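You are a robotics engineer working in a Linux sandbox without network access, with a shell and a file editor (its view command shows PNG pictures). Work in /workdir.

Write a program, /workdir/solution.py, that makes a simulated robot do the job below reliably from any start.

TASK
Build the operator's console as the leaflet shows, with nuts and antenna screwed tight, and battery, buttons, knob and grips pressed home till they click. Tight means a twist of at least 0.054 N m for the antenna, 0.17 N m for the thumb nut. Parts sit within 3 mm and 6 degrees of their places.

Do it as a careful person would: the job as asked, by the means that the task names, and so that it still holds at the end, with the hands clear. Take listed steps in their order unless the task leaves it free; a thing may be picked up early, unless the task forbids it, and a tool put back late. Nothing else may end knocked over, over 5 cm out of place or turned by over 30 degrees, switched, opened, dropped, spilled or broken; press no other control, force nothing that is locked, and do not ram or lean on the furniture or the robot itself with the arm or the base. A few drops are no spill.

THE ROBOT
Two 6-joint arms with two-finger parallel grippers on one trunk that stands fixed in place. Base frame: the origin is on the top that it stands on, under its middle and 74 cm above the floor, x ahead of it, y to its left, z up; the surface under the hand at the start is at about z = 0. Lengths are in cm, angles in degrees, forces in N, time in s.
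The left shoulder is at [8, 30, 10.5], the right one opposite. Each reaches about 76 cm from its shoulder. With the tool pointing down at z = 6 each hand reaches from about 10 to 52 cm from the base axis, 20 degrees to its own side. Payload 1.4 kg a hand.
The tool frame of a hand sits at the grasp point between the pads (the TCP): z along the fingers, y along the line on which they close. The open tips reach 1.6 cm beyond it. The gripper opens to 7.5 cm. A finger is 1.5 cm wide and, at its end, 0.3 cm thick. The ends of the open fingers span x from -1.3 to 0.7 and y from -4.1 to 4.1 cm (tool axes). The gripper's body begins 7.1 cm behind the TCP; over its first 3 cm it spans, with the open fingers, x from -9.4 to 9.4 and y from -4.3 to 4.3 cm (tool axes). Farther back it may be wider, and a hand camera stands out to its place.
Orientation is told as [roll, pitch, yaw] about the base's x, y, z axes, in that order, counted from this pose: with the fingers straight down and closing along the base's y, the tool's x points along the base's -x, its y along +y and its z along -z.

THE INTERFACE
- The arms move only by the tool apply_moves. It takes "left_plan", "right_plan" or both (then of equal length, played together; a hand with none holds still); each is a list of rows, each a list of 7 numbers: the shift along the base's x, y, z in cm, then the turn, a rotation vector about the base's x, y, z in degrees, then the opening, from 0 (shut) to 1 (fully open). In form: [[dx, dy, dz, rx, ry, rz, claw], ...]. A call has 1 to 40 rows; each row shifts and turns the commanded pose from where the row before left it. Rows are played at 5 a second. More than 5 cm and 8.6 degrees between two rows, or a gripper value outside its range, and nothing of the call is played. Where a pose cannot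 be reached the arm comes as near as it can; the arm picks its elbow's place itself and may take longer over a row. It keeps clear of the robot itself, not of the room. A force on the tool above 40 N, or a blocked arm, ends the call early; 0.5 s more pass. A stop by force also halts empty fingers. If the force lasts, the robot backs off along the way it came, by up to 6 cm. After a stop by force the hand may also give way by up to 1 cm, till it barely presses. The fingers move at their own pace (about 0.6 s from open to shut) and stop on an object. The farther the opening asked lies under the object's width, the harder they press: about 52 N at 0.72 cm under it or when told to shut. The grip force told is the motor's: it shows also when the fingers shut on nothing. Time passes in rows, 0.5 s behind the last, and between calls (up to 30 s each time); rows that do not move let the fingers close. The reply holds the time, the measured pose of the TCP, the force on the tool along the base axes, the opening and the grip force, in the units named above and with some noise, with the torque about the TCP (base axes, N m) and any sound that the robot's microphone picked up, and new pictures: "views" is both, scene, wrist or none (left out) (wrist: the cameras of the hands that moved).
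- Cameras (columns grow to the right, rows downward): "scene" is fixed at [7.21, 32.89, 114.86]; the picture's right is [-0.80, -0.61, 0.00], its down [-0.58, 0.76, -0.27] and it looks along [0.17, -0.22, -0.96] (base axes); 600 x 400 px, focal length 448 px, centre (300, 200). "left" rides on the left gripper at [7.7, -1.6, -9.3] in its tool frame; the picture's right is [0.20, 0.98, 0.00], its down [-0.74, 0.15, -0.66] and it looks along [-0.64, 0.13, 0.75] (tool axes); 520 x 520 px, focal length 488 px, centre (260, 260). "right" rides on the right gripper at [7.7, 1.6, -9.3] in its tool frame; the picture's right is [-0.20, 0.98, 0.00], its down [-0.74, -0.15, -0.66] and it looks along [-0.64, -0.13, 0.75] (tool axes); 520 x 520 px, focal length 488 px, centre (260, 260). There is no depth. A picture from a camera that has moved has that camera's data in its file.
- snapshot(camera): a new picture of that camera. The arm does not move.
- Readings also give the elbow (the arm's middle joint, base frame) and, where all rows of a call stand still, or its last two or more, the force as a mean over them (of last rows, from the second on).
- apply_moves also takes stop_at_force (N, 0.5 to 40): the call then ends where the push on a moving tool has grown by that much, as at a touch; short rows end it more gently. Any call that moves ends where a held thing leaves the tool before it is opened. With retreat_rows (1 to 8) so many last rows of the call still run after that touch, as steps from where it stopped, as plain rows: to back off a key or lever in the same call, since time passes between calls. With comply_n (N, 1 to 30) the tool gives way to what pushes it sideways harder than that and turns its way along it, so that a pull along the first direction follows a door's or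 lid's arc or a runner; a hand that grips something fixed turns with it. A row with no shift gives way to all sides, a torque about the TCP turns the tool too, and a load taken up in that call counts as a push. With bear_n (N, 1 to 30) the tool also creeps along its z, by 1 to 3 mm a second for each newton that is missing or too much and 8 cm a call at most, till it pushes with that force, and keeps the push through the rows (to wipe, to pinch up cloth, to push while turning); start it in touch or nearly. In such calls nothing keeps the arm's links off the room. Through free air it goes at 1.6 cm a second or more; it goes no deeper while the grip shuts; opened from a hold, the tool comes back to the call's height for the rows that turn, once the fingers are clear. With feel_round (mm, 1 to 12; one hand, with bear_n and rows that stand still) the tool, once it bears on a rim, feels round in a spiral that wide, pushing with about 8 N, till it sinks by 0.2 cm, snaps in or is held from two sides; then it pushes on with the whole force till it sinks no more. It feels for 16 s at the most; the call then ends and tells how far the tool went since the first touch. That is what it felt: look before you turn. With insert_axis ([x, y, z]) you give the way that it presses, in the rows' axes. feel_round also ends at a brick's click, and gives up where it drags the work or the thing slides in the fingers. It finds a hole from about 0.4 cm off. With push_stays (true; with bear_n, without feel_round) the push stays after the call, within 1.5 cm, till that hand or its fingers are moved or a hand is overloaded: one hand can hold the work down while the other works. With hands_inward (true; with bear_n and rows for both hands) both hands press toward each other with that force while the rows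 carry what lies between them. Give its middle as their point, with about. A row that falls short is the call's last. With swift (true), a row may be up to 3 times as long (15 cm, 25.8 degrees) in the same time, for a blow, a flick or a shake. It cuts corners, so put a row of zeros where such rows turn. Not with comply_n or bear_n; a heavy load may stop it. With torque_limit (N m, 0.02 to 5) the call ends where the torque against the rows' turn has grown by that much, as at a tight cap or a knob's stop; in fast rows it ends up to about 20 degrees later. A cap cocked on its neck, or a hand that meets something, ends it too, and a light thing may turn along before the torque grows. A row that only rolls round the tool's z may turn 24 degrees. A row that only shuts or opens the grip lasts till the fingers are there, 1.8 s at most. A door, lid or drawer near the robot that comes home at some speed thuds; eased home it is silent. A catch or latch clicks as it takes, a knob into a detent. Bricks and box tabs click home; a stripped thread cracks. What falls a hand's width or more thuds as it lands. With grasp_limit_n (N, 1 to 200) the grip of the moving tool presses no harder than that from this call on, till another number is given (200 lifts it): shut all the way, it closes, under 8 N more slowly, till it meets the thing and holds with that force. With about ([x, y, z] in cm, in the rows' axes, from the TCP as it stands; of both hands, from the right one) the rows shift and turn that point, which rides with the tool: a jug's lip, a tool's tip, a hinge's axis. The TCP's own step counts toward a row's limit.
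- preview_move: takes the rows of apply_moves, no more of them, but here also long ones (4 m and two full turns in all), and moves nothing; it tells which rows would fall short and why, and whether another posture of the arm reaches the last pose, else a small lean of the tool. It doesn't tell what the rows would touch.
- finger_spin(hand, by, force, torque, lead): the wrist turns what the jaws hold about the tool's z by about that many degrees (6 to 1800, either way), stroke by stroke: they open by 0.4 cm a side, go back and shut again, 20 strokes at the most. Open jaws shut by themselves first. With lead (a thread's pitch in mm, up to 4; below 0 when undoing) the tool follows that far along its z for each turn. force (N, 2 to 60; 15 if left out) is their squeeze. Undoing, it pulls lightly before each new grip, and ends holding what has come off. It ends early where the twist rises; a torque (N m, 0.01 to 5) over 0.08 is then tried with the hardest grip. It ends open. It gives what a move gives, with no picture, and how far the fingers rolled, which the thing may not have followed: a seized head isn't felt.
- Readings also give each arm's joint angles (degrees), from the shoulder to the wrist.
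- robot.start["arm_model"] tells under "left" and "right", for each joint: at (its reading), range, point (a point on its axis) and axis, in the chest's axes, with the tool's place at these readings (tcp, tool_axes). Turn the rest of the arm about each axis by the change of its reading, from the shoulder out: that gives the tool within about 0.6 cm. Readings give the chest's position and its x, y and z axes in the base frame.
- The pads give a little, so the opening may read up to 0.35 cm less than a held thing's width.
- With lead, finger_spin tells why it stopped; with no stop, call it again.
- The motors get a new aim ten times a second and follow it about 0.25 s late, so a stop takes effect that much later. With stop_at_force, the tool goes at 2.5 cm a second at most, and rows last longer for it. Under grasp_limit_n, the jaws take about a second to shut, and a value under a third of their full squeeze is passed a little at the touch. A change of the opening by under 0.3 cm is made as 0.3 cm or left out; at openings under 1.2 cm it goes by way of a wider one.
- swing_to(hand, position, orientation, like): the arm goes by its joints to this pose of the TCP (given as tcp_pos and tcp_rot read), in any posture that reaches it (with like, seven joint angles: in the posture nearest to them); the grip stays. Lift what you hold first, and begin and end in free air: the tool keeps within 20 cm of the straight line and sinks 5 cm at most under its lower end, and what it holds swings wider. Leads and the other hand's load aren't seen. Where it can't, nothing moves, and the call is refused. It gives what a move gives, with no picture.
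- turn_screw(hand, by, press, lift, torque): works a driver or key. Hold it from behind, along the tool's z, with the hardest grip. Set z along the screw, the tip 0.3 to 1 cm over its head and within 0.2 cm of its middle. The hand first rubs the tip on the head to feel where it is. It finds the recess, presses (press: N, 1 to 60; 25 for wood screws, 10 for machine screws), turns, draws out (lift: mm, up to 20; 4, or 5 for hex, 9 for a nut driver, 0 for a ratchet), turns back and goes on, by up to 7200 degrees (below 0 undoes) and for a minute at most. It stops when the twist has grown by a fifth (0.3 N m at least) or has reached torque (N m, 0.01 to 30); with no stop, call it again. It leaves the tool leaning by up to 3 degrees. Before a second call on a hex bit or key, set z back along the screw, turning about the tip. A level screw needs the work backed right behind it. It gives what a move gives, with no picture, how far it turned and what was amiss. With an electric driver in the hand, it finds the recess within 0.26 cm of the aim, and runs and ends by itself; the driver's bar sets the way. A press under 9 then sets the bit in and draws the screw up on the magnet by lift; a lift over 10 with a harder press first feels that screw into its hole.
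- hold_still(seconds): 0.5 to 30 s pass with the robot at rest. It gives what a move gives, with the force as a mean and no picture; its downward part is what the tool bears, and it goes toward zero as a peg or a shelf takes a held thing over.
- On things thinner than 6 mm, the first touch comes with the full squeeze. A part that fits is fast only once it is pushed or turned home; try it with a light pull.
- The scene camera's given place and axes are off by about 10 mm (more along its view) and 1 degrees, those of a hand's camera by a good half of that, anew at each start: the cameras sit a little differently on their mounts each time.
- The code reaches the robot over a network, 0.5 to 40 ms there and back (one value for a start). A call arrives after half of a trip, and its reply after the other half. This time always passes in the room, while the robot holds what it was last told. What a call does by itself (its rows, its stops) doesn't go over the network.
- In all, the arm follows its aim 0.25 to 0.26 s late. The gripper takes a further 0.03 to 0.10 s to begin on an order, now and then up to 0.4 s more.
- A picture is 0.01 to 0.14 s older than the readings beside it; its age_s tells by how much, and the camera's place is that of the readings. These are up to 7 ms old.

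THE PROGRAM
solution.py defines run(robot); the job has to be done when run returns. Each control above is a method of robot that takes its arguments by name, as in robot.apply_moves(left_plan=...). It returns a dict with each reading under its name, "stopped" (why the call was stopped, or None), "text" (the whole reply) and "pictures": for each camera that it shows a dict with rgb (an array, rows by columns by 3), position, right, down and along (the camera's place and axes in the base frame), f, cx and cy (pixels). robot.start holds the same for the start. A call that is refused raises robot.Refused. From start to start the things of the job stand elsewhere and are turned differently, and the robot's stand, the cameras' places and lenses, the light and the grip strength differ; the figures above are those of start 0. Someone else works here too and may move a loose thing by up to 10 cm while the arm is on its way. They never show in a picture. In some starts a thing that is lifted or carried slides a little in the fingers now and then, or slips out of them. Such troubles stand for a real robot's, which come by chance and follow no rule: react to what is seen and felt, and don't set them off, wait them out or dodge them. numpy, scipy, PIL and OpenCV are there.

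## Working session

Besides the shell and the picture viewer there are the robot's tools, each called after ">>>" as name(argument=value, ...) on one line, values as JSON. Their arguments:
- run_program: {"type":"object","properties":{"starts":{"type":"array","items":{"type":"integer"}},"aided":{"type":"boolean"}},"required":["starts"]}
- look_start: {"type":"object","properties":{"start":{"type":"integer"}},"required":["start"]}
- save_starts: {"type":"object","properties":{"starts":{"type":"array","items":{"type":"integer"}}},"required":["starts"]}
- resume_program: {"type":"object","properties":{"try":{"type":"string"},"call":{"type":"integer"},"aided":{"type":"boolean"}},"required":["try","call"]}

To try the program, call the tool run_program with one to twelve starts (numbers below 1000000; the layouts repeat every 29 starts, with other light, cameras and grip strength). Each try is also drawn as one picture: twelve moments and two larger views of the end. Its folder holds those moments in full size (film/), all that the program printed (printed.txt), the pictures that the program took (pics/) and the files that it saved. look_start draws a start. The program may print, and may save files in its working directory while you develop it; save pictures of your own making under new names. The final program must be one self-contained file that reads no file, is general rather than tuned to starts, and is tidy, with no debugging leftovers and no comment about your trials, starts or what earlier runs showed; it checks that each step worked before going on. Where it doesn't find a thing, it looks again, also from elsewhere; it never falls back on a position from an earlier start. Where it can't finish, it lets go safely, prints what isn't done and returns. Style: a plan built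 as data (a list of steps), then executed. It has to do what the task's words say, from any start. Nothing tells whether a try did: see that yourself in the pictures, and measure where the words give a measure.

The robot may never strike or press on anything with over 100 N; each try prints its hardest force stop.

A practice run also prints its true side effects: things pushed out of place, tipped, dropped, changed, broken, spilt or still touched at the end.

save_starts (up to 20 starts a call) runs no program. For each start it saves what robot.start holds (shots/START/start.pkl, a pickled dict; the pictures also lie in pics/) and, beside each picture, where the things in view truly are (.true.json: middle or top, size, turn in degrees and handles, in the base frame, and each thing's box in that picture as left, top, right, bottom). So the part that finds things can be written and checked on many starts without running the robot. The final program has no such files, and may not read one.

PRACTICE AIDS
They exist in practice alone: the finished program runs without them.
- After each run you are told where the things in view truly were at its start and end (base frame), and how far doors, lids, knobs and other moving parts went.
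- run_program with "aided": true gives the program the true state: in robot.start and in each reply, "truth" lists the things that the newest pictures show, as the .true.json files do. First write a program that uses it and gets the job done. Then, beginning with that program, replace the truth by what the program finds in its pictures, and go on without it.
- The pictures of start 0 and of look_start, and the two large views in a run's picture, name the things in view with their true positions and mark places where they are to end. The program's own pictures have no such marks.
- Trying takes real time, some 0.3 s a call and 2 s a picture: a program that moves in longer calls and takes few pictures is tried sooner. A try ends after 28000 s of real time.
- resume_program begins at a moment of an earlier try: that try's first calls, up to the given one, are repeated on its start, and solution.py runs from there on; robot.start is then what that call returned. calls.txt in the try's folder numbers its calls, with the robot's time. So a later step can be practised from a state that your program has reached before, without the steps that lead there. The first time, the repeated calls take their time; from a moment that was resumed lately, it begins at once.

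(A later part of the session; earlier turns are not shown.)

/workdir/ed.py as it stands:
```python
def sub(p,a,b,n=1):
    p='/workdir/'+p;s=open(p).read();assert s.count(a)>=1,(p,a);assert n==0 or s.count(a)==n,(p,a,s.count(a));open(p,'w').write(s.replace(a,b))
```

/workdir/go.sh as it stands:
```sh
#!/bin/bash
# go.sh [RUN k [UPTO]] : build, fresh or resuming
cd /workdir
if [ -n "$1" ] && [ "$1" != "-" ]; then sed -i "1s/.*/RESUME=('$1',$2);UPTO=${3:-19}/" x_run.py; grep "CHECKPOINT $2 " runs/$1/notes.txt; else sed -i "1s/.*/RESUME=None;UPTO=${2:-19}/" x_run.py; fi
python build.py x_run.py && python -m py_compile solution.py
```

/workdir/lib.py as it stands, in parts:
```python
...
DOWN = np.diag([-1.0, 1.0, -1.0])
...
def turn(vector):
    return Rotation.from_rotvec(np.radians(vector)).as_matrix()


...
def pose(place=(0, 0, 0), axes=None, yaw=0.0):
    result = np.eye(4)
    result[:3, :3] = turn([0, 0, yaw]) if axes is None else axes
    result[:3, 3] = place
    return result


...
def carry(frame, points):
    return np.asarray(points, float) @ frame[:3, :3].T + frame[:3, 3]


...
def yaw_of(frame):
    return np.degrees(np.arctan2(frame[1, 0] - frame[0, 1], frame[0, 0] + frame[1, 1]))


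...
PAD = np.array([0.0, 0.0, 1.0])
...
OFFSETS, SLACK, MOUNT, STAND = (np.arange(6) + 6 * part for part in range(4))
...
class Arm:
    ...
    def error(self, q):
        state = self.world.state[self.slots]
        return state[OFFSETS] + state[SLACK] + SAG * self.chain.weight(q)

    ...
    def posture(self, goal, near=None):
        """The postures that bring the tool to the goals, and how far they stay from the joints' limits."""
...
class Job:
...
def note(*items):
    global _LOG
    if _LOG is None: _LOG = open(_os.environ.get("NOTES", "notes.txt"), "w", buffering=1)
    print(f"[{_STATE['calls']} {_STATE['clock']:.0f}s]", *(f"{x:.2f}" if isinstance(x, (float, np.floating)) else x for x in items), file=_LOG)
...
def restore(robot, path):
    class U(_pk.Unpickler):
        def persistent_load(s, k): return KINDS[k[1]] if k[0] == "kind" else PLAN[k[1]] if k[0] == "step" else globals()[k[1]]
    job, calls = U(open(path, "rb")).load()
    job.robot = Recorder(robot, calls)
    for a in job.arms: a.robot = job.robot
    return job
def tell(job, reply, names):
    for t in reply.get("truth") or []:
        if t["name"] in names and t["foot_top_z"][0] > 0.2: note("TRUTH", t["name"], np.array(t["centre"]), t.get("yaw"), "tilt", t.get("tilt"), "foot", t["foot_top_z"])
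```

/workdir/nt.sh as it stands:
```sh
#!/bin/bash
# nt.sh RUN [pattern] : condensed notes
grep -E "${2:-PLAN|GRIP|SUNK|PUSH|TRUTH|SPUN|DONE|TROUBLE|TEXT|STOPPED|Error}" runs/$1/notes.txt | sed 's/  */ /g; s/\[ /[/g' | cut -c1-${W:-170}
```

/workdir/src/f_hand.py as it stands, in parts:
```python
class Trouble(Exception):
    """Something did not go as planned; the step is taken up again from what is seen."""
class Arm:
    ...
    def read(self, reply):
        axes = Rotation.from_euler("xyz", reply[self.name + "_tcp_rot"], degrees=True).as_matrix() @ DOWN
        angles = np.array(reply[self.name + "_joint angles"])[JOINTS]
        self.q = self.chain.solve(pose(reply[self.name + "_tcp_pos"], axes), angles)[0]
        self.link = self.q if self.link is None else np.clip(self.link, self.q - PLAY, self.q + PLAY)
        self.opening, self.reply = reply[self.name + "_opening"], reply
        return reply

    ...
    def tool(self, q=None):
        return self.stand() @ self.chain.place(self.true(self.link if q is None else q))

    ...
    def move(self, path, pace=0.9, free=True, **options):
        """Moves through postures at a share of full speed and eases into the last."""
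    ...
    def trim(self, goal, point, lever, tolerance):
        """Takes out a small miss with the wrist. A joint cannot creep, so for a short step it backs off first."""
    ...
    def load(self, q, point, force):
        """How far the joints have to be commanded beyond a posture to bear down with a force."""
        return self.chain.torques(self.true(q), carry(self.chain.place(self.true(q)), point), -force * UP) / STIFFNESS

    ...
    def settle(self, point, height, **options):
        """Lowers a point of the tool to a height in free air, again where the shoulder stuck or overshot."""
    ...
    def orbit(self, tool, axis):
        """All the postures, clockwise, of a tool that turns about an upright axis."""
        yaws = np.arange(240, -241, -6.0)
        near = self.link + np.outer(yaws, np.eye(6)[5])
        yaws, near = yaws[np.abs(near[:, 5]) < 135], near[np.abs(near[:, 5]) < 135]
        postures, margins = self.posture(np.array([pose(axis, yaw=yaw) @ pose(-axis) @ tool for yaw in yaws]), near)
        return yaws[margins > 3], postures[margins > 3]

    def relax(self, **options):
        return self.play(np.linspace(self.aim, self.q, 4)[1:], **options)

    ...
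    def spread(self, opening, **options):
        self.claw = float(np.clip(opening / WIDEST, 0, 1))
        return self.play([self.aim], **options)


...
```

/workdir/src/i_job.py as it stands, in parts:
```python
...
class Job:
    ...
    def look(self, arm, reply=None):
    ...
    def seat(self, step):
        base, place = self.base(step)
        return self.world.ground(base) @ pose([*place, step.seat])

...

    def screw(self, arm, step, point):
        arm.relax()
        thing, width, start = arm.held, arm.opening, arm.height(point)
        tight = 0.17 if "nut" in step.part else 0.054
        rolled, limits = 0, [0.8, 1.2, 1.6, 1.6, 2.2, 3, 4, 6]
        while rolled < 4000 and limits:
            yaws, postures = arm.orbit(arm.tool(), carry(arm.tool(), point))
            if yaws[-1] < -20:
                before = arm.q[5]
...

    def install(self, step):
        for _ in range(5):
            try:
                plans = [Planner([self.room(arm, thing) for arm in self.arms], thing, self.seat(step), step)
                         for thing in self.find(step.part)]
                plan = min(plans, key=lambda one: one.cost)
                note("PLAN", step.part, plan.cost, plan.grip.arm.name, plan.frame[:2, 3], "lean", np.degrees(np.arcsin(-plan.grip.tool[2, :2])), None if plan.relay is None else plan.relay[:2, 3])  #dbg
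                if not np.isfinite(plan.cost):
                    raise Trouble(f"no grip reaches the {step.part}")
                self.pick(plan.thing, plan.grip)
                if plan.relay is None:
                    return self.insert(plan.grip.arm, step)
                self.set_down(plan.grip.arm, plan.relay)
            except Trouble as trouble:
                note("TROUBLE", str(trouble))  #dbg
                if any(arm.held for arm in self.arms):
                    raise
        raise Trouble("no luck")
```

```bash
cd /workdir; cat src/g_paths.py src/h_plan.py; cat harness.py x_run.py
```

```text
# ----------------------------------------------------------------------------------------------
# Room to move: the hand as a cloud of balls, everything else as upright boxes with round corners
# ----------------------------------------------------------------------------------------------

PARK = np.array([0.0, -38.0, 112.0, 82.0, 90.0, 0.0])
CRUISE = 8.5
TRUNK = [[0, 0, 0, 5.5, 5.5, 5.5, -1, 13], [0, 0, 0, 4, 4, 4, -1, 200],
         *([6, y, 0, 4, 10.5, 0.5, -1, 2.5] for y in (-30, 30)), *([6.5, y, 0, 5.5, 5.5, 5.5, -1, 16] for y in (-30, 30))]


def between(a, b, spacing):
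    return np.linspace(a, b, int(np.linalg.norm(np.subtract(b, a), axis=-1).max() / spacing) + 2)


def finger_cloud():
    rings = np.vstack([between(a, b, 0.9)[:-1] for a, b in zip(FINGER, FINGER[1:])])
    return np.vstack([between(ring[a], ring[b], 0.7) for ring in rings for a, b in ((0, 1), (3, 2))])


def body_cloud():
    under = [(x, y, -7.9, 0.8) for x in np.linspace(-8.7, 8.7, 14) for y in np.linspace(-3.7, 3.7, 7)]
    sides = [(x, y, -10.5, 2.3) for x in np.linspace(-7.6, 7.9, 6) for y in (-2.5, 2.5)]
    return np.array(under + sides + [(-4.4, 0, -14, 5.5)])


FINGER_CLOUD, BODY_CLOUD = finger_cloud(), body_cloud()


def hand_cloud(opening):
    one = np.c_[FINGER_CLOUD + [0, opening / 2, 0], np.zeros(len(FINGER_CLOUD))]
    return np.vstack([one, one * [1, -1, 1, 1], BODY_CLOUD])


def part_cloud(kind, frame):
    """The sides and the underside of a part."""
    points = []
    for rings, _ in kind.bulk:
        rings = rings[:, ::2] if rings.shape[1] > 12 and np.ptp(rings[0], axis=0).max() < 5 else rings
        lines = [*zip(rings[0], rings[-1]), *zip(rings[0], np.roll(rings[0], 1, 0)), *zip(rings[0], rings[0, ::-1])]
        points += [between(a, b, 1.0) for a, b in lines]
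    points = np.unique((np.vstack(points) / 0.3).round(), axis=0) * 0.3
    return np.c_[carry(frame, points), np.zeros(len(points))]


def boxes_of(kind, ground, rest):
    """Rows of x, y, yaw, half length, half width, corner radius, bottom and top."""
    rows = []
    for rings, _ in kind.bulk:
        points = carry(rest, rings.reshape(-1, 3))
        low, high = points.min(0), points.max(0)
        half, middle = (high - low)[:2] / 2, (high + low) / 2
        corner = (half.sum() - np.abs(points - middle)[:, :2].sum(1).max()) / (2 - np.sqrt(2))
        rows.append([*carry(ground, middle)[:2], yaw_of(ground), *half, min(corner, *half), -1, high[2]])
    return rows


class Room:
    """What an arm has to keep clear of."""

    def __init__(self, arm, wall, but=None):
        self.arm, world = arm, arm.world
        self.boxes = [*TRUNK, [0, wall + 50, 0, 200, 50, 0, -1, 200], [8, -30 * arm.side, 0, 22, 7, 5, 14, 50]]
        for thing in world.things:
            if thing.known and thing is not but:
                self.boxes += boxes_of(thing.kind, world.ground(thing), thing.rest)

    def gaps(self, balls, table=True, boxes=None):
        """How far each ball (x, y, z, radius) stays from everything, up to 3 cm."""
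        flat = balls.reshape(-1, 4).astype(np.float32)
        x, y, z, radius = np.ascontiguousarray(flat.T)
        gaps = np.minimum(z - radius, 3) if table else np.full(len(z), 3.0)
        low, high = (flat[:, :3] - flat[:, 3:]).min(0) - 3, (flat[:, :3] + flat[:, 3:]).max(0) + 3
        for cx, cy, yaw, length, width, corner, bottom, top in boxes or self.boxes:
            cos, sin = np.cos(np.radians(yaw)), np.sin(np.radians(yaw))
            dx, dy = abs(cos) * length + abs(sin) * width, abs(sin) * length + abs(cos) * width
            if cx + dx < low[0] or cx - dx > high[0] or cy + dy < low[1] or cy - dy > high[1] or top < low[2]:
                continue
            near = np.flatnonzero((np.abs(x - cx) - radius < dx + 3) & (np.abs(y - cy) - radius < dy + 3)
                                  & (z - radius < top + 3))
            u = np.abs((x[near] - cx) * cos + (y[near] - cy) * sin) - length + corner
            v = np.abs((y[near] - cy) * cos - (x[near] - cx) * sin) - width + corner
            side = np.hypot(u.clip(0), v.clip(0)) + np.maximum(u, v).clip(None, 0) - corner
            over = np.maximum(z[near] - top, bottom - z[near])
            gap = np.hypot(side.clip(0), over.clip(0)) + np.maximum(side, over).clip(None, 0)
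            gaps[near] = np.minimum(gaps[near], gap - radius[near])
        return gaps.reshape(balls.shape[:-1])

    def balls(self, postures, cloud):
        tool, pivots, _ = self.arm.chain.links(self.arm.true(postures))
        tool, pivots = self.arm.stand() @ tool, carry(self.arm.stand(), pivots)
        points = cloud[:, :3] @ tool[:, :3, :3].swapaxes(1, 2) + tool[:, None, :3, 3]
        points = np.concatenate([points, pivots[:, 2:5], (pivots[:, 2:3] + pivots[:, 3:4]) / 2], 1)
        radii = np.broadcast_to(np.r_[cloud[:, 3], 6, 5, 4.5, 5][:, None], points.shape[:2] + (1,))
        return np.concatenate([points, radii], 2)

    def clearance(self, postures, cloud, table=True):
        return self.gaps(self.balls(postures, cloud), table).min(1) if len(postures) else np.zeros(0)

    def allowed(self, postures):
        """Whether the robot, which goes by its readings, finds these postures clear of its own body."""
        balls = self.balls(postures - self.arm.error(postures), BODY_CLOUD)
        balls[..., :3] = carry(inv(self.arm.stand()), balls[..., :3])
        return self.gaps(balls[:, :-4], False, TRUNK).min(1) > 1.1

    def column(self, q, height):
        """Postures straight above q, a centimetre apart; where the wrist is at its end the tool tips over."""
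        arm, count = self.arm, int(np.ceil(max(height, 0.01)))
        goals = np.array([pose(UP * rise) @ arm.tool(q) for rise in np.linspace(0, height, count + 1)])
        postures, margins = arm.posture(goals, q)
        postures[0] = q
        for number in range(1, count + 1):
            if margins[number] < 2 or np.abs(postures[number] - postures[number - 1]).max() > 9:
                postures[number], margins[number + 1:] = postures[number - 1], 0
                slopes = arm.chain.motions(postures[number], PAD)[:3, :3]
                postures[number, :3] += np.linalg.solve(slopes @ slopes.T + 3e-4 * np.eye(3), slopes[:, 2] * height / count)
        return postures

    def route(self, start, goal, cloud, level=0.0):
        """A way up, across and down again, as low as it can be but not under level; None if there is none."""
        lows = [(ball[:, 2] - ball[:, 3]).min() for ball in self.balls(np.array([start, goal]), cloud)]
        for top in np.arange(max(level, min(lows)), max(22, min(lows) + 1), 1.5):
            up, down = self.column(start, max(top - lows[0], 0)), self.column(goal, max(top - lows[1], 0))
            count = int(4 * strides(self.arm.chain.place(np.linspace(up[-1], down[-1], 6))).sum()) + 2
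            across = np.linspace(up[-1], down[-1], min(count, 60))
            balls = self.balls(across, cloud)
            if (balls[..., 2] - balls[..., 3]).min() > level - 0.5 and self.gaps(balls).min() > 1.2:
                return [*up[1:], *down[::-1]]
        return None

    def viewpoint(self, spot, distance):
        """A posture from which the hand's camera looks down on a spot as steeply as it can."""
        arm = self.arm
        views = [(slant, turn([0, 0, bearing]) @ turn([0, slant, 0]) @ turn([0, 0, roll]) @ DOWN)
                 for slant in (0, 12, 24, 36) for bearing in range(0, 360 if slant else 1, 45)
                 for roll in range(0, 360, 30)]
        cameras = np.array([pose(spot - axes @ [0, -0.08 * distance, distance], axes) for _, axes in views])
        postures, margins = arm.posture(cameras @ inv(arm.mount()))
        costs = np.array([slant for slant, _ in views]) + 0.08 * np.abs(postures - arm.link).max(1)
        usable = np.flatnonzero(margins > 4)
        balls = self.balls(postures[usable], hand_cloud(WIDEST)[::3]) if len(usable) else np.zeros((0, 1, 4))
        usable = usable[(self.gaps(balls).min(1) > 2.9) & (balls[..., 2].min(1) > CRUISE)] if len(usable) else usable
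        return postures[usable[costs[usable].argmin()]] if len(usable) else None
# ----------------------------------------------------------------------------------------------
# The plan, in the leaflet's order
# ----------------------------------------------------------------------------------------------

# A part goes onto a base at a place in the console; its underside first meets that at entry and ends at seat.
Step = namedtuple("Step", "part base place entry seat action")

PLAN = [
    *[Step("joystick module", "case", at, POCKET, FLOOR, "lay") for at in STICKS],
    Step("radio module", "case", RADIO, POCKET, FLOOR, "lay"),
    Step("battery", "case", BATTERY, POCKET, FLOOR, "press"),
    Step("circuit board", "case", (0, 0), 2.1, STANDOFF, "lay"),
    Step("face panel", "case", (0, 0), STUD, RIM, "lay"),
    *[Step("thumb nut", "case", at, STUD, FACE, "screw") for at in STUDS],
    Step("antenna", "radio module", RADIO, STEM, FACE, "screw"),
    *[Step(name + " button", "circuit board", at, STEM, FACE, "press") for name, (_, at) in KEYS.items()],
    Step("stop button", "circuit board", STOP, STEM, FACE, "press"),
    Step("dial knob", "circuit board", DIAL, STEM, FACE, "press"),
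    *[Step("dust boot", "joystick module", at, STICK, FACE, "lay") for at in STICKS],
    *[Step("ball grip", "joystick module", at, STICK, 6.5, "press") for at in STICKS],
]


# ----------------------------------------------------------------------------------------------
# Choosing a hand and a grip, and a place to set a part down where no single grip will do
# ----------------------------------------------------------------------------------------------

LEANS = np.array([0, 8, -8, 16, -16, 25, -25, 35, -35, 45, -45])
LEAN_COST = {"lay": 0.08, "press": 0.25, "screw": 1e3}
RELAY_COST = 9.0
GAPE, LET_GO = 1.8, 0.8
Grip = namedtuple("Grip", "arm tool width")


def grips_of(kind):
    """Poses of the tool on a part, and the part's width there, as (like turns, unlike turns, leans) arrays."""
    yaws = np.arange(0, 360, 90 if kind.period else 15).reshape(-1, max(kind.period // 90, 1))
    tools = np.array([pose(UP * kind.level, turn([0, 0, yaw]) @ turn([0, -lean, 0]) @ DOWN) @ pose(-PAD)
                      for yaw in yaws.ravel() for lean in LEANS]).reshape(*yaws.shape, len(LEANS), 4, 4)
    widths = np.array(kind.widths)[yaws // 90 % len(kind.widths)]
    return tools, np.broadcast_to(widths[..., None], tools.shape[:3])


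def rate(room, tools, openings, rise):
    """The costs of working at these poses of the tool, coming straight down from rise above them."""
    arm, flat = room.arm, tools.reshape(-1, 4, 4)
    openings, costs = np.broadcast_to(openings, tools.shape[:-2]).ravel(), np.full(len(flat), np.inf)
    postures, margins = arm.posture(flat)
    usable = np.flatnonzero(margins > 3)
    if len(usable):
        raised, spare = arm.posture(pose(UP * rise) @ flat[usable], postures[usable])
        margins[usable] = np.minimum(margins[usable], spare)
        usable = usable[(margins[usable] > 3) & room.allowed(postures[usable])]
    for opening in np.unique(openings[usable]):
        chosen = usable[openings[usable] == opening]
        balls = room.balls(postures[chosen], hand_cloud(opening))
        gaps = np.min([room.gaps(balls + [0, 0, height, 0], table=False).min(1) for height in (0, 1.5, 4)], axis=0)
        sight = np.degrees(np.arccos(-(flat[chosen] @ arm.mount())[:, 2, 2]))
        cost = 25 / margins[chosen] + 8 * (1 - gaps).clip(0) ** 2 + (sight - 45).clip(0) / 5
        costs[chosen] = np.where((gaps > 0.12) & ((balls[..., 2] - balls[..., 3]).min(1) > 0.1), cost, np.inf)
    return costs.reshape(tools.shape[:-2])


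class Planner:
    """The cheapest way for a loose thing to a seat: its cost, the grip and, if it needs one, a relay on the table."""

    def __init__(self, rooms, thing, seat, step):
        self.rooms, self.thing, kind = rooms, thing, thing.kind
        self.tools, self.widths = grips_of(kind)
        self.frame = rooms[0].arm.world.frame(thing)
        self.picks = self.on_table(self.frame, self.tools)
        rise = max(step.entry - step.seat + 1, 3.2 if kind.name == "face panel" else 0)
        self.drops = np.array([rate(room, seat @ self.tools, self.widths + LET_GO, rise) for room in rooms]).min(1)
        self.drops += LEAN_COST[step.action] * np.abs(LEANS)
        self.cost, self.grip = self.pair(self.picks, self.drops, self.tools)
        self.relay = None
        if self.cost > self.drops.min() + RELAY_COST + 3:
            self.seek_relay(*self.awkward_picks())

    def on_table(self, frame, tools):
        return np.array([rate(room, frame @ tools, self.widths + GAPE, 1.5) for room in self.rooms])

    def awkward_picks(self):
        """Where the hand has no room to take a thing squarely, it tilts across its jaws."""
        choices = [(self.picks, self.tools)]
        for tilt in (9, -9, 16, -16) if self.picks.min() > 7 else ():
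            tools = pose(UP * 0.025 * abs(tilt)) @ self.tools @ pose(PAD, turn([tilt, 0, 0])) @ pose(-PAD)
            choices.append((self.on_table(self.frame, tools) + 3 + 0.25 * abs(tilt), tools))
        return min(choices, key=lambda choice: (choice[0] + 0.05 * np.abs(LEANS)).min())

    def pair(self, picks, drops, tools):
        totals = picks + drops[:, None] + 0.03 * np.abs(LEANS)
        best = np.unravel_index(totals.argmin(), totals.shape)
        return totals[best], Grip(self.rooms[best[0]].arm, tools[best[1:]], self.widths[best[1:]])

    def free_places(self, picks):
        """Free places on the table, those first that suit the hand that gives and the hand that takes."""
        kind, room = self.thing.kind, self.rooms[0]
        frames = np.array([pose([x, y, 0], yaw=yaw) for x in range(13, 50, 2) for y in range(-48, 49, 2)
                           for yaw in range(0, kind.period or 1, 30)])
        spots = frames[:, :2, 3]
        hands = [self.rooms[costs.reshape(2, -1).min(1).argmin()].arm for costs in (picks, self.drops)]
        strain = sum((np.abs(np.linalg.norm(spots - arm.chain.pivots[0, :2], axis=1) - 33) / 6) ** 2 for arm in hands)
        strain += np.linalg.norm(spots - self.frame[:2, 3], axis=1) / 20
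        cloud = part_cloud(kind, np.eye(4))
        cloud = cloud[cloud[:, 2] < 0.5][::2 if kind.shape.size > 10 else 1, :3]
        chosen = []
        for frame in frames[strain.argsort()]:
            if all(norm(frame[:2, 3] - other[:2, 3]) > 3.5 or abs(yaw_of(inv(frame) @ other)) > 20 for other in chosen):
                gap = room.gaps(np.c_[carry(frame, cloud), np.zeros(len(cloud))], table=False).min()
                if gap > (1.2 if kind.shape.size > 10 else 2.4):
                    chosen.append(frame)
                    yield frame

    def seek_relay(self, picks, tools):
        least = picks.min() + self.drops.min() + RELAY_COST
        for count, frame in zip(range(60 if np.isfinite(least) else 0), self.free_places(picks)):
            there = self.on_table(frame, self.tools)
            first, grip = self.pair(picks, there.min(1), tools)
            cost = first + self.pair(there, self.drops, self.tools)[0] + RELAY_COST - 4
            if cost < self.cost:
                self.cost, self.grip, self.relay = cost, grip, frame
            if self.cost < least + 0.3 * count:
                return
# development only: logging around the real program
import pickle as _pk, time as _tm, os as _os
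np.set_printoptions(precision=2, suppress=True, linewidth=220)
_LOG = None
_STATE = dict(calls=0, clock=0.0, looks=0, last=None)
def note(*items):
    global _LOG
    if _LOG is None: _LOG = open(_os.environ.get("NOTES", "notes.txt"), "w", buffering=1)
    print(f"[{_STATE['calls']} {_STATE['clock']:.0f}s]", *(f"{x:.2f}" if isinstance(x, (float, np.floating)) else x for x in items), file=_LOG)
def _pack(reply):
    d = {k: v for k, v in reply.items() if k != "pictures"}
    d["pictures"] = {c: {**{a: b for a, b in p.items() if a != "rgb"}, "png": cv2.imencode(".png", p["rgb"][:, :, ::-1])[1]} for c, p in (reply.get("pictures") or {}).items()}
    return d
class Recorder:
    def __init__(s, robot, calls=0):
        s._r = robot; s.start = robot.start; s.Refused = robot.Refused; _STATE["calls"] = calls
        s._f = open("log.pkl", "wb"); _pk.dump(("start", {}, _pack(robot.start)), s._f)
    def __getattr__(s, name):
        if name.startswith("_"): raise AttributeError(name)
        def call(**k):
            reply = getattr(s._r, name)(**k)
            _STATE["calls"] += 1; _STATE["clock"] = reply.get("clock", _STATE["clock"])
            _pk.dump((name, k, _pack(reply)), s._f); s._f.flush()
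            extra = [l for l in reply["text"].split("\n") if l and not l.startswith(("clock", "left", "right", "chest", "taken"))]
            if extra and name != "snapshot": note("TEXT", name, extra)
            return reply
        return call
def shown(look):
    P = look.picture; im = (255 * np.clip(P.smooth[:, :, ::-1] / 200, 0, 1) ** 0.7).astype(np.uint8)
    im = cv2.resize(im, None, fx=2, fy=2, interpolation=cv2.INTER_CUBIC)
    things = [t for t in look.world.things if t.known and P.frames(*look.body(t))]
    hand = P.hand
    items = [(*look.body(t), look.around(*look.body(t), [o for o in things if o is not t]), (255, 0, 255) if t in look.seen else (0, 0, 255), hand) for t in things]
    items += [(*b, [], (0, 255, 0), [h for h in hand if h is not b]) for b in hand]
    for shape, frame, others, colour, P.hand in items:
        for px in Edges(P, shape, frame, others, most=500).pixels:
            x, y = np.round((px + .5) * 2 - .5).astype(int); im[y:y + 2, x:x + 2] = colour
    P.hand = hand
    _os.makedirs("looks", exist_ok=True); cv2.imwrite(f"looks/{_STATE['calls']:04d}.jpg", im, [1, 88])
    if _STATE.get("dump") is None: _STATE["dump"] = open("looks.pkl", "wb")
    w, a = look.world, look.arm
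    _pk.dump(dict(call=_STATE["calls"], arm=a.name, camera=a.camera(), mount=a.mount(), opening=a.opening, gain=a.gain, held=a.held and (a.held.kind.name, a.hold, a.felt),
                  things=[(t.kind.name, w.frame(t), t in look.seen, t.step and t.step.place) for t in w.things if t.known]), _STATE["dump"]); _STATE["dump"].flush()
    note("LOOK", look.arm.name, look.arm.tool()[:3, 3], "seen", [t.kind.name for t in look.seen])

def checkpoint(job, index):
    robot = job.robot; job.robot = None
    for a in job.arms: a.robot = None; a.reply = None
    class P(_pk.Pickler):
        def persistent_id(s, o):
            if isinstance(o, Kind): return ("kind", o.name)
            if isinstance(o, Step): return ("step", next(i for i, x in enumerate(PLAN) if x is o))
            if isinstance(o, type) and globals().get(o.__name__) is o: return ("class", o.__name__)
        def reducer_override(s, o):
            if type(o) in (Job, Arm, World, Thing, Chain): return object.__new__, (type(o),), o.__dict__
            return NotImplemented
    with open(f"ck{index:02d}.pkl", "wb") as f: P(f).dump((job, _STATE["calls"]))
    job.robot = robot
    for a in job.arms: a.robot = robot
    note("CHECKPOINT", index, "call", _STATE["calls"])
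def restore(robot, path):
    class U(_pk.Unpickler):
        def persistent_load(s, k): return KINDS[k[1]] if k[0] == "kind" else PLAN[k[1]] if k[0] == "step" else globals()[k[1]]
    job, calls = U(open(path, "rb")).load()
    job.robot = Recorder(robot, calls)
    for a in job.arms: a.robot = job.robot
    return job
def tell(job, reply, names):
    for t in reply.get("truth") or []:
        if t["name"] in names and t["foot_top_z"][0] > 0.2: note("TRUTH", t["name"], np.array(t["centre"]), t.get("yaw"), "tilt", t.get("tilt"), "foot", t["foot_top_z"])
RESUME=('015_start0',6);UPTO=9
def run(robot):
    import traceback
    if RESUME: job=restore(robot,f'/workdir/runs/{RESUME[0]}/ck{RESUME[1]:02d}.pkl');first=RESUME[1]
    else:
        job=Job(Recorder(robot));first=0
        for arm in job.arms: job.look(arm,robot.start)
        job.survey(lambda:all(t.known for t in job.world.things))
    try:
        for n in range(first,UPTO):
            checkpoint(job,n);job.install(PLAN[n])
        checkpoint(job,UPTO)
    except Exception as e:
        print('step',n,repr(e));note(traceback.format_exc())
    print('cpu',round(_tm.process_time()))
```

```bash
cd /workdir; grep -E "^\[(45[2-8]) " runs/017_start0/notes.txt | grep -v track | sed 's/  */ /g' | cut -c1-200; cat > t31.py <<'E'
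import pickle,sys,numpy as np
np.set_printoptions(precision=2,suppress=True,linewidth=200)
f=open(f'runs/{sys.argv[1]}/log.pkl','rb');L=[]
while 1:
    try:L.append(pickle.load(f))
    except EOFError:break
print(L[0][2]['arm_model']['left']['range'] if 'arm_model' in L[0][2] else None)
off=int(sys.argv[2])
for i in range(int(sys.argv[3]),int(sys.argv[4])):
    n,k,r=L[i-off];print(i,n,len(k.get('left_plan',[])),r['left_joint angles'],r['left_torque'],r['left_opening'])
E
python t31.py 017_start0 213 450 459; python -c "
import pickle;d=pickle.load(open('shots/0/start.pkl','rb'));print(d['arm_model']['left']['range'],d['arm_model']['right']['range'])"
```

```text
[452 1105s] late [-0. 0.6 0.8 -0.35 -0. 4.63] way [-1 -1 1 -1 -1 -1]
[452 1105s] SPUN 1272.41 limit 1.20 0.10 [1.0, -2.0, 1.1] pad 5.94 [0.08 0.13]
[452 1105s] TRUTH radio module [36. 0.5 3. ] -92.00 tilt 0 foot [0.7, 5.3]
[452 1105s] TRUTH thumb nut [32.2 -2.4 5.4] -174.00 tilt 0 foot [4.6, 6.1]
[452 1105s] TRUTH thumb nut [32.7 19.2 5.1] -31.00 tilt 0 foot [4.4, 5.9]
[455 1111s] late [-0.03 -1.25 -1.71 -1.59 -0.48 -2.53] way [ 1 -1 1 -1 -1 1]
[455 1111s] blob 135 [50.68 13.59] []
[455 1111s] LOOK left [31.45 -2.8 7.03] seen ['case', 'face panel', 'circuit board', 'joystick module']
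[455 1111s] SPUN back [-0.05 -0.17 0.15]
[455 1111s] trim [ 0.63 1.55 -0. ]
[456 1113s] late [ 0. 0. -0. 0. 0.19 -0. ] way [0 0 0 0 1 0]
[456 1113s] trim [-1.73 1.61 -0. ]
[457 1114s] STOPPED ['row 1 (row 1: joint 6 at its end (1 is at the shoulder); short by 0.8 cm and 2.0 degrees)']
[458 1114s] TROUBLE the arm cannot get there
[[-148.0, 173.0], [-88.0, 118.0], [0.0, 0.0], [2.0, 175.0], [-88.0, 88.0], [2.0, 178.0], [-118.0, 118.0]]
450 apply_moves 29 [52.7, 47.2, 0.0, 50.4, 82.2, 93.4, 8.3] [-0.12, -0.06, 0.01] 1.95
451 apply_moves 29 [58.2, 41.9, 0.0, 59.2, 76.9, 95.1, -41.9] [0.16, 0.27, 0.08] 1.95
452 apply_moves 29 [59.9, 29.9, 0.0, 78.7, 67.3, 95.0, -95.1] [0.01, -0.01, 0.1] 1.95
453 apply_moves 3 [60.1, 30.0, 0.0, 78.7, 67.0, 95.1, -92.3] [0.46, 0.18, 0.0] 1.95
454 apply_moves 1 [60.0, 30.0, 0.0, 78.7, 67.2, 95.1, -91.5] [-0.01, 0.0, 0.0] 3.65
455 apply_moves 16 [48.2, 26.6, 0.0, 83.6, 65.8, 92.8, 115.1] [0.05, 0.01, -0.02] 3.65
456 apply_moves 5 [48.2, 26.6, 0.0, 83.7, 65.7, 93.3, 117.2] [0.0, 0.04, -0.04] 3.65
457 apply_moves 5 [48.2, 26.5, 0.0, 83.7, 65.7, 93.3, 117.2] [0.0, 0.02, -0.03] 3.65
458 swing_to 0 [48.2, 26.6, 0.0, 83.7, 65.6, 93.2, 117.1] [-0.02, -0.01, 0.01] 3.65
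[[-148.0, 173.0], [-88.0, 118.0], [0.0, 0.0], [2.0, 175.0], [-88.0, 88.0], [2.0, 178.0], [-118.0, 118.0]] [[-148.0, 173.0], [-88.0, 118.0], [0.0, 0.0], [2.0, 175.0], [-88.0, 88.0], [2.0, 178.0], [-118.0, 118.0]]
```

```bash
cd /workdir; cp -r src backup/src_02; python - <<'E'
import re
p='src/i_job.py';s=open(p).read()
a=s.index("    def screw(self");b=s.index("    def install(self")
s=s[:a]+'''    def stroke(self, arm, point, twists, enough):
        """Turns what the hand grips as far as the wrist goes, a little at a time; returns the angle and the twist."""
        yaws, postures = arm.orbit(arm.tool(), carry(arm.tool(), point))
        yaws, postures, done, twist = yaws[yaws < 0], postures[yaws < 0], 0, 0.0
        while done < len(yaws) and twist < enough:
            count = 1 if twist > 0.06 else 4
            reply = arm.move(postures[done:done + count], 0.95, False)
            if reply["stopped"]:
                raise Trouble(reply["stopped"])
            done = min(done + count, len(yaws))
            twist = reply[arm.name + "_torque"][2] - np.median(twists)
            twists.append(reply[arm.name + "_torque"][2])
            note("SPUN", yaws[done - 1], "twist", twist, twists[-1], reply[arm.name + "_force"], "pad", arm.height(PAD))  #dbg
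            tell(self, reply, ["thumb nut", "antenna"])  #dbg
        arm.relax()
        return -yaws[done - 1], twist

    def screw(self, arm, step, point):
        arm.relax()
        thing, width, start = arm.held, arm.opening, arm.height(point)
        enough = 0.26 if "nut" in step.part else 0.2
        rolled, twists = 0, [0.05] * 5
        while rolled < 4000:
            if arm.link[5] > -100:
                angle, twist = self.stroke(arm, point, twists, enough)
                rolled += angle
                note("STROKE", rolled, twist)  #dbg
                if twist >= enough:
                    break
            arm.held, point = None, PAD
            arm.spread(width + 1.6)
            height = max(start - rolled / 3600, step.seat) + thing.kind.level

            def target():
                yaw = yaw_of(arm.tool() @ pose(axes=DOWN))
                return pose([*self.seat(step)[:2, 3], height], turn([0, 0, yaw]) @ DOWN) @ pose(-PAD)

            self.look(arm, arm.move(arm.orbit(target(), carry(target(), PAD))[1][::-1], 2, False, swift=True, views="wrist"))
            note("SPUN back", carry(arm.tool(), PAD) - carry(target(), PAD))  #dbg
            if abs(arm.height(PAD) - height) > 0.25:
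                arm.settle(PAD, height)
            arm.trim(target(), PAD, 0, 0.15)
            arm.spread(0)
            note("SPUN grip", carry(arm.tool(), PAD) - carry(target(), PAD), arm.opening)  #dbg
        arm.held = None

'''+s[b:]
open(p,'w').write(s)
from ed import sub
sub('src/f_hand.py',"return yaws[margins > 3], postures[margins > 3]","return yaws[margins > 4], postures[margins > 4]")
E
./go.sh 015_start0 6 19
```

```text
[213 335s] CHECKPOINT 6 call 213
```

>>> resume_program(try="015_start0", call=213, aided=true)

```text
start 0: the program ran to its end; ended at 1348 s after 606 calls; force stops 12, the hardest at 56 N; side effects: none; picture: runs/018_start0/film.png
truly, at the start (base frame, cm): circuit board middle [48.1, -9.4, 2.1], turned -73.0 degrees; face panel middle [47.7, 41.0, 1.0], turned -90.0 degrees; radio module middle [17.2, -5.1, 2.3], turned 30.0 degrees; joystick module middle [48.4, 11.2, 3.6], turned 26.0 degrees; dust boot middle [30.9, 40.1, 1.0], turned 146.0 degrees; joystick module middle [26.7, -15.0, 3.6], turned -139.0 degrees; dust boot middle [24.0, -35.3, 1.0], turned -17.0 degrees; battery middle [45.8, 3.3, 1.2], turned 7.0 degrees; antenna middle [39.6, -35.9, 3.1], turned -120.0 degrees; ball grip middle [31.5, 55.7, 1.4], turned -33.0 degrees; thumb nut middle [13.8, 39.5, 0.8], turned -20.0 degrees; ball grip middle [18.8, -29.1, 1.4], turned -98.0 degrees; thumb nut middle [15.3, 4.2, 0.8], turned -105.0 degrees; green button middle [45.6, -41.1, 0.7], turned -24.0 degrees; yellow button middle [15.1, 34.9, 0.7], turned -12.0 degrees; blue button middle [53.6, 8.9, 0.7], turned 172.0 degrees
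truly, at the end (base frame, cm): circuit board middle [44.4, -5.1, 3.3], turned 156.0 degrees; face panel middle [44.4, -5.0, 5.0], turned 156.0 degrees; joystick module middle [53.3, -4.6, 4.3], turned -113.0 degrees; dust boot middle [30.9, 40.1, 1.0], turned 146.0 degrees; joystick module middle [38.7, 1.8, 4.3], turned -24.0 degrees; dust boot middle [24.0, -35.3, 1.0], turned -17.0 degrees; antenna middle [34.4, -5.6, 8.1], turned -95.0 degrees; thumb nut middle [34.3, -1.3, 5.1], turned -82.0 degrees; ball grip middle [18.8, -29.1, 1.4], turned -98.0 degrees; thumb nut middle [54.0, -10.0, 5.1], turned -126.0 degrees; green button middle [27.7, 10.3, 0.7], turned 33.0 degrees; yellow button middle [15.1, 34.9, 0.7], turned -12.0 degrees; blue button middle [59.9, 3.5, 0.7], turned 111.0 degrees; white button middle [25.3, 37.3, 0.7], turned -151.0 degrees; dial knob middle [24.6, 28.8, 0.9], turned 161.0 degrees; stop button middle [37.9, -26.2, 1.2], turned 1.0 degrees
step 10 Trouble('no luck')
cpu 38
```

```bash
cd /workdir; W=140 ./nt.sh 018_start0 "STROKE|TROUBLE|TEXT|STOPPED|PLAN|DONE|SUNK|PUSH" | head -80
```

```text
[213 0s] PLAN thumb nut 4.32 left [14.47 3.91] lean [-0. -0.] None
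[226 354s] SUNK thumb nut [0, 0.55, 0] below entry 0.05 [0.13 -0.56 0.95 0.16 0.83 -0.36]
[232 360s] SUNK thumb nut [0, 0, 0] below entry 0.35 [0.05 0.05 0.65 0.38 -0.52 0.54]
[240 372s] STROKE 144.00 0.01
[254 396s] STROKE 384.00 -0.01
[268 420s] STROKE 624.00 0.01
[285 448s] STROKE 864.00 0.00
[303 476s] STROKE 1098.00 -0.03
[319 502s] STROKE 1332.00 0.03
[333 526s] STROKE 1572.00 -0.01
[348 551s] STROKE 1806.00 0.00
[363 575s] STROKE 2040.00 -0.02
[376 596s] STROKE 2220.00 0.34
[379 599s] DONE thumb nut True [-0.11 0.05 -0.14]
[379 599s] PLAN thumb nut 5.91 left [12.88 39.26] lean [-0. -0.] None
[390 618s] SUNK thumb nut [0, 0.55, 0] below entry 0.08 [0.15 0.33 0.92 0.07 0.12 -0.01]
[399 628s] SUNK thumb nut [0, 0, 0] below entry 0.34 [-0.03 -0.06 0.61 -0.97 -2.78 0.06]
[409 646s] STROKE 228.00 0.04
[423 669s] STROKE 456.00 -0.04
[437 692s] STROKE 684.00 -0.02
[451 715s] STROKE 912.00 0.01
[465 738s] STROKE 1140.00 -0.01
[479 761s] STROKE 1368.00 0.01
[494 786s] STROKE 1596.00 0.02
[508 810s] STROKE 1830.00 0.00
[525 838s] STROKE 2064.00 0.00
[540 861s] STROKE 2250.00 0.29
[543 864s] DONE thumb nut True [0.02 0.03 -0.2 ]
[543 864s] PLAN antenna 4.07 right [38.88 -36.37] lean [-0. -0.] None
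[559 892s] SUNK antenna [0, 0.55, 0] below entry 0.19 [-0.42 0.47 0.71 -0.02 0.12 -0.37]
[566 900s] SUNK antenna [0, 0, 0] below entry 0.47 [-0.08 -0.03 0.43 0.43 0.2 0.22]
[579 922s] STROKE 102.00 0.15
[597 969s] STROKE 288.00 -0.07
[613 1005s] STROKE 486.00 -0.02
[624 1036s] STROKE 672.00 -0.07
[640 1064s] STROKE 786.00 0.07
[656 1102s] STROKE 1014.00 -0.01
[682 1146s] STROKE 1122.00 0.04
[693 1166s] STROKE 1146.00 0.85
[696 1170s] DONE antenna False [0. 0. 0.]
[696 1170s] PLAN green button 7.82 right [45.15 -41.31] lean [-0. -0.] None
[726 1215s] SUNK green button [0, 0.55, 0] below entry 1.42 [0.33 -0.55 -0.52 0.26 1.05 0.14]
[737 1228s] SUNK green button [0, 0, 0] below entry 2.00 [-0.12 0.06 -1.1 1.19 1.85 0.42]
[738 1230s] PUSH 8 [-0.86 0.41 -3.26 2.82 4.67 0.42] [0.1, 1.2, 9.4]
[739 1231s] PUSH 14 [-0.89 0.37 -3.5 2.86 4.94 0.43] [-0.5, 0.2, 18.6]
[740 1233s] PUSH 20 [-1. 0.43 -3.73 2.98 5.24 0.31] [-1.2, -1.2, 24.9]
[741 1234s] PUSH 26 [-1.13 0.57 -4.35 3.46 5.76 0.3 ] [-1.2, -1.7, 29.5]
[742 1236s] TEXT apply_moves ['stops so far: 1', 'stopped in row 5 (right hand): the arm was blocked (hand on something outside); the comman
[742 1236s] PUSH 32 [-0.82 0.31 -3.33 2.55 4.74 0.25] [0.3, -1.3, 5.8]
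[743 1237s] TEXT apply_moves ['stops so far: 1']
[744 1238s] TEXT apply_moves ['stops so far: 1']
[745 1239s] TEXT apply_moves ['stops so far: 1']
[745 1239s] DONE green button False [0. 0. 0.]
[745 1239s] PLAN yellow button 13.62 left [14.14 34.71] lean [-45. -0.] [33. 48.]
[746 1241s] TEXT swing_to ['stops so far: 1']
[747 1244s] TEXT apply_moves ['stops so far: 1']
[748 1247s] TEXT apply_moves ['stops so far: 1']
[749 1250s] TEXT apply_moves ['stops so far: 1']
[751 1251s] TEXT apply_moves ['stops so far: 1']
[752 1252s] TEXT apply_moves ['stops so far: 1']
[753 1254s] TEXT apply_moves ['stops so far: 1']
[754 1255s] TEXT apply_moves ['stops so far: 1']
[755 1257s] TEXT apply_moves ['stops so far: 1']
[757 1258s] TEXT apply_moves ['stops so far: 1']
[758 1260s] TEXT apply_moves ['stops so far: 2, the hardest at 46 N', 'stopped in row 8 (left hand): the force on the tool passed its limit 
[759 1262s] TEXT apply_moves ['stops so far: 3, the hardest at 46 N', 'stopped in row 6 (left hand): the force on the tool passed its limit 
[760 1264s] TEXT apply_moves ['stops so far: 4, the hardest at 54 N', 'stopped in row 5 (left hand): the force on the tool passed its limit 
[761 1265s] TEXT apply_moves ['stops so far: 4, the hardest at 54 N']
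[761 1265s] TROUBLE the fingers have not taken the yellow button properly
[761 1265s] PLAN yellow button 13.59 left [14.14 34.7 ] lean [-45. -0.] [33. 48.]
[762 1266s] TEXT swing_to ['stops so far: 4, the hardest at 54 N']
[763 1269s] TEXT apply_moves ['stops so far: 4, the hardest at 54 N']
[764 1271s] TEXT apply_moves ['stops so far: 4, the hardest at 54 N']
[766 1273s] TEXT apply_moves ['stops so far: 4, the hardest at 54 N']
[767 1275s] TEXT apply_moves ['stops so far: 4, the hardest at 54 N']
[769 1277s] TEXT apply_moves ['stops so far: 4, the hardest at 54 N']
[770 1278s] TEXT apply_moves ['stops so far: 4, the hardest at 54 N']
[771 1280s] TEXT apply_moves ['stops so far: 4, the hardest at 54 N']
[773 1281s] TEXT apply_moves ['stops so far: 4, the hardest at 54 N']
[774 1284s] TEXT apply_moves ['stops so far: 5, the hardest at 54 N', 'stopped in row 7 (left hand): the force on the tool passed its limit 
```

View /workdir/runs/018_start0/film.png

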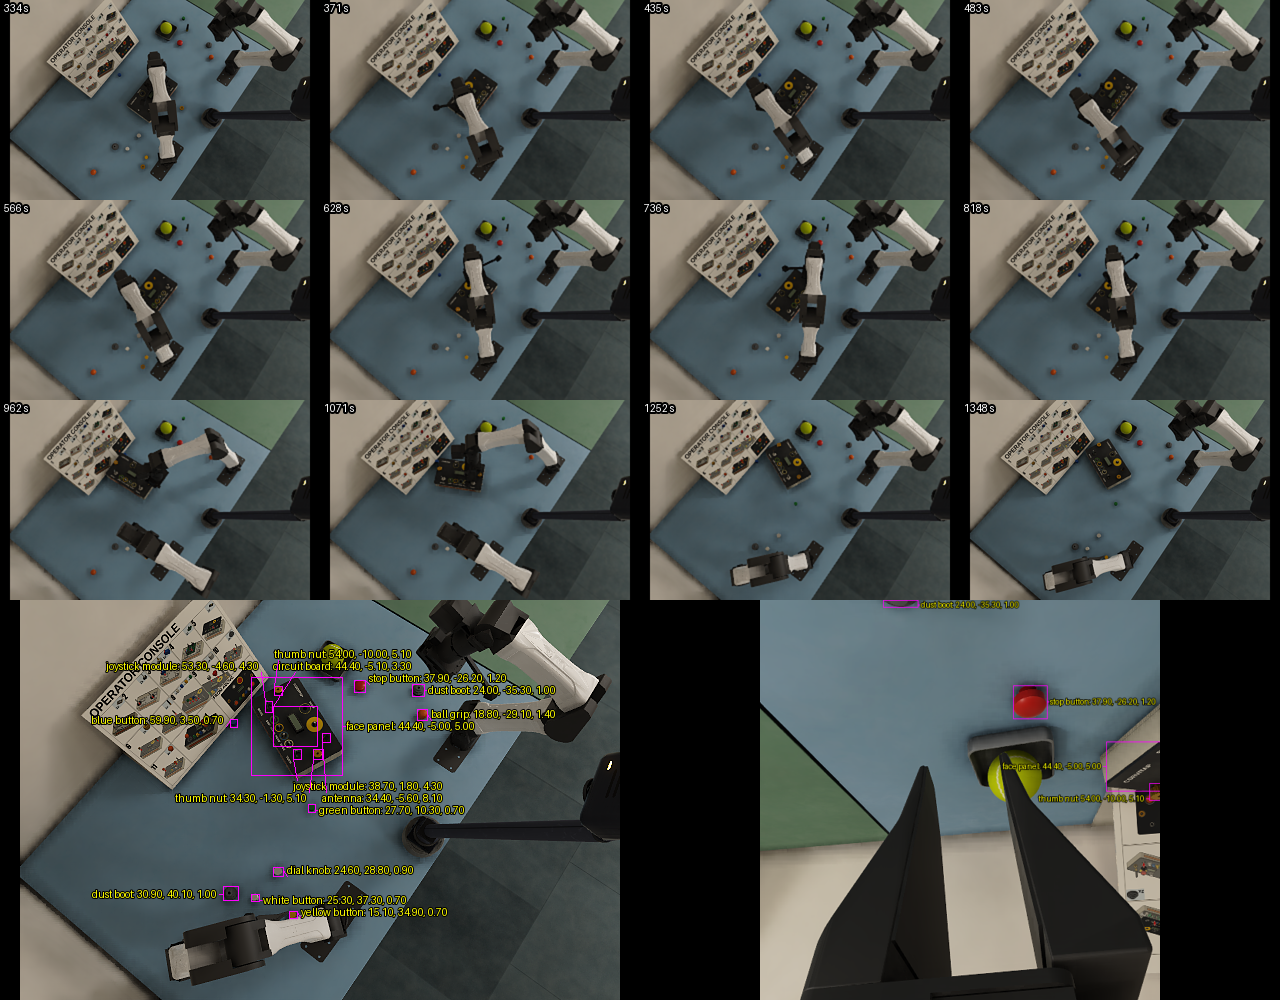

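```bash
cd /workdir; awk -F'[][ ]' '$2>=556 && $2<=625' runs/018_start0/notes.txt | grep -E "SPUN|TRUTH antenna|SUNK" | sed 's/  */ /g; s/\[ /[/g; s/TRUTH antenna/   T/' | cut -c1-110 | paste - - | cut -c1-190 | head -60; awk -F'[][ ]' '$2>=366 && $2<=376 || $2>=534 && $2<=540' runs/018_start0/notes.txt | grep -E "SPUN" | cut -c1-90
```

```text
[559 892s] SUNK antenna [0, 0.55, 0] below entry 0.19 [-0.42 0.47 0.71 -0.02 0.12 -0.37]	[559 892s]    T [35.9 -0.4 8.4] -43.00 tilt 1 foot [5.3, 11.5]
[566 900s] SUNK antenna [0, 0, 0] below entry 0.47 [-0.08 -0.03 0.43 0.43 0.2 0.22]	[566 900s]    T [36.1 0.2 7.9] -43.00 tilt 1 foot [4.8, 11.0]
[569 908s] SPUN back [0.13 -0.04 0.1 ]	[570 910s] SPUN grip [0.27 -1. 0.13] 0.88
[571 911s] SPUN -24.00 twist 0.01 0.06 [4.2, 4.2, 2.6] pad 6.31	[571 911s]    T [38.7 0.4 8.2] 58.00 tilt 9 foot [5.0, 11.4]
[572 913s] SPUN -48.00 twist 0.05 0.10 [3.4, 4.9, 1.2] pad 6.37	[572 913s]    T [38.8 0.4 8.2] 35.00 tilt 8 foot [5.0, 11.4]
[573 915s] SPUN -72.00 twist 0.15 0.20 [4.3, 5.7, 0.5] pad 6.49	[573 915s]    T [38.9 0. 8.3] 12.00 tilt 7 foot [5.1, 11.4]
[574 916s] SPUN -78.00 twist 0.14 0.19 [5.5, 8.7, 0.1] pad 6.53	[574 916s]    T [38.8 -0.1 8.3] 5.00 tilt 7 foot [5.1, 11.4]
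[575 917s] SPUN -84.00 twist 0.16 0.21 [5.2, 7.9, 0.3] pad 6.54	[575 917s]    T [38.8 -0.1 8.3] -2.00 tilt 7 foot [5.1, 11.5]
[576 918s] SPUN -90.00 twist 0.12 0.18 [4.5, 7.7, -1.0] pad 6.58	[576 918s]    T [38.8 -0.1 8.3] -8.00 tilt 7 foot [5.1, 11.5]
[577 920s] SPUN -96.00 twist 0.13 0.19 [5.1, 8.3, -0.5] pad 6.68	[577 920s]    T [38.8 -0.1 8.3] -14.00 tilt 7 foot [5.1, 11.5]
[578 921s] SPUN -102.00 twist 0.15 0.23 [7.0, 8.1, -1.1] pad 6.71	[578 921s]    T [38.8 -0.2 8.4] -20.00 tilt 7 foot [5.2, 11.6]
[581 929s] SPUN back [-2. 1.83 1.71]	[592 951s] SPUN grip [-1.13 2.37 1.53] 0.00
[593 953s] SPUN -24.00 twist -0.07 0.03 [4.7, 2.9, 0.8] pad 7.60	[593 953s]    T [39.4 0.8 8.6] -64.00 tilt 0 foot [5.5, 11.7]
[595 966s] SPUN -168.00 twist -0.07 0.01 [-2.5, -5.3, -1.6] pad 7.20	[595 966s]    T [39.4 0.8 8.6] -64.00 tilt 0 foot [5.5, 11.7]
[596 968s] SPUN -186.00 twist -0.07 -0.01 [-3.2, -4.7, -1.8] pad 7.24	[596 968s]    T [39.4 0.8 8.6] -64.00 tilt 0 foot [5.5, 11.7]
[599 976s] SPUN back [0.65 0.71 -0.26]	[607 987s] SPUN grip [0.69 0.01 -0.2 ] 0.80
[608 988s] SPUN -24.00 twist -0.01 0.04 [4.1, 4.0, 1.0] pad 5.76	[608 988s]    T [39.6 -1.8 8.6] -104.00 tilt 5 foot [5.5, 11.8]
[610 1002s] SPUN -168.00 twist -0.10 -0.05 [4.3, -4.2, -0.9] pad 5.96	[610 1002s]    T [36.3 -0.5 8.6] 107.00 tilt 9 foot [5.4, 11.8]
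[611 1003s] SPUN -192.00 twist -0.02 0.03 [0.9, -6.1, -1.0] pad 5.92	[611 1003s]    T [36.2 0.6 8.6] 85.00 tilt 10 foot [5.3, 11.8]
[612 1004s] SPUN -198.00 twist -0.02 0.03 [0.3, -7.3, -1.1] pad 5.90	[612 1004s]    T [36.2 0.6 8.5] 79.00 tilt 10 foot [5.3, 11.8]
[615 1012s] SPUN back [-1.2 -0.25 -0.19]	[619 1018s] SPUN grip [-0.1 -0.2 -0.16] 1.13
[620 1020s] SPUN -24.00 twist -0.02 0.03 [1.8, 2.9, 1.6] pad 5.89	[620 1020s]    T [37.7 -0.6 7.9] -137.00 tilt 4 foot [4.7, 11.1]
[621 1022s] SPUN -48.00 twist -0.01 0.04 [4.7, 3.4, 0.2] pad 5.90	[621 1022s]    T [37.7 -0.9 7.9] -161.00 tilt 2 foot [4.8, 11.0]
[623 1034s] SPUN -186.00 twist -0.07 -0.02 [5.6, -1.0, 1.3] pad 6.43	[623 1034s]    T [36.7 -1. 8.3] 59.00 tilt 6 foot [5.1, 11.4]
[366 581s] SPUN grip [ 0.05 -0.15  0.19] 2.04
[367 583s] SPUN -24.00 twist 0.04 0.09 [-1.5, 0.5, -0.6] pad 5.74
[368 585s] SPUN -48.00 twist 0.00 0.05 [-1.9, 1.2, -0.1] pad 5.70
[369 586s] SPUN -72.00 twist -0.02 0.03 [-2.1, 1.2, -0.6] pad 5.71
[370 588s] SPUN -96.00 twist -0.01 0.04 [-3.3, 0.5, 0.5] pad 5.70
[371 590s] SPUN -120.00 twist 0.00 0.05 [-4.5, 2.7, -0.6] pad 5.74
[372 591s] SPUN -144.00 twist -0.01 0.04 [2.3, -0.9, -0.2] pad 5.75
[373 593s] SPUN -168.00 twist 0.19 0.24 [2.5, -0.1, 0.9] pad 5.77
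[374 594s] SPUN -174.00 twist 0.22 0.27 [3.3, -0.6, 0.4] pad 5.75
[375 595s] SPUN -180.00 twist 0.34 0.39 [3.1, -1.1, -0.6] pad 5.75
[534 854s] SPUN -120.00 twist 0.02 0.07 [-4.3, 5.7, -0.2] pad 5.68
[535 855s] SPUN -144.00 twist -0.02 0.03 [2.7, -3.0, -0.1] pad 5.72
[536 857s] SPUN -168.00 twist 0.07 0.12 [2.3, -4.1, 0.7] pad 5.75
[537 858s] SPUN -174.00 twist 0.13 0.18 [2.2, -4.1, 0.3] pad 5.75
[538 859s] SPUN -180.00 twist 0.22 0.27 [2.3, -3.0, 0.7] pad 5.72
[539 860s] SPUN -186.00 twist 0.29 0.34 [1.7, -4.4, 0.4] pad 5.72
```

```bash
cd /workdir; cat > t32.py <<'E'
from lib import *
import pickle
class R: start=pickle.load(open('shots/0/start.pkl','rb'))
job=Job(R);arm=job.arms[1]
for d in (20,26,32,36,38,40,42,44):
    axis=np.array([8+d*.707,-30+d*.707,6.0])
    tools=np.array([pose(axis,turn([0,0,y])@DOWN)@pose(-PAD) for y in range(-90,190,20)])
    q,m=arm.posture(tools)
    print(d,'j5',q[[0,-1],5].round(),'j3',q[:,3].round(),'elbow',q[:,2].min().round())
import re
job=restore(type('X',(),dict(start=R.start,Refused=None)),'runs/018_start0/ck08.pkl')
for a in job.arms: print(a.name,job.world.state[a.slots[OFFSETS]],job.world.state[a.slots[STAND]],a.error(a.link))
E
cd scratch; NOTES=/dev/null PYTHONPATH=.. python -c "
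import os;os.chdir('/workdir');exec(open('t32.py').read())"; rm -f /workdir/log.pkl
```

```text
Traceback (most recent call last):
  File "<string>", line 2, in <module>
    import os;os.chdir('/workdir');exec(open('t32.py').read())
                                   ~~~~^^^^^^^^^^^^^^^^^^^^^^^
  File "<string>", line 1, in <module>
  File "/workdir/lib.py", line 5, in <module>
    import cv2
ModuleNotFoundError: No module named 'cv2'
```

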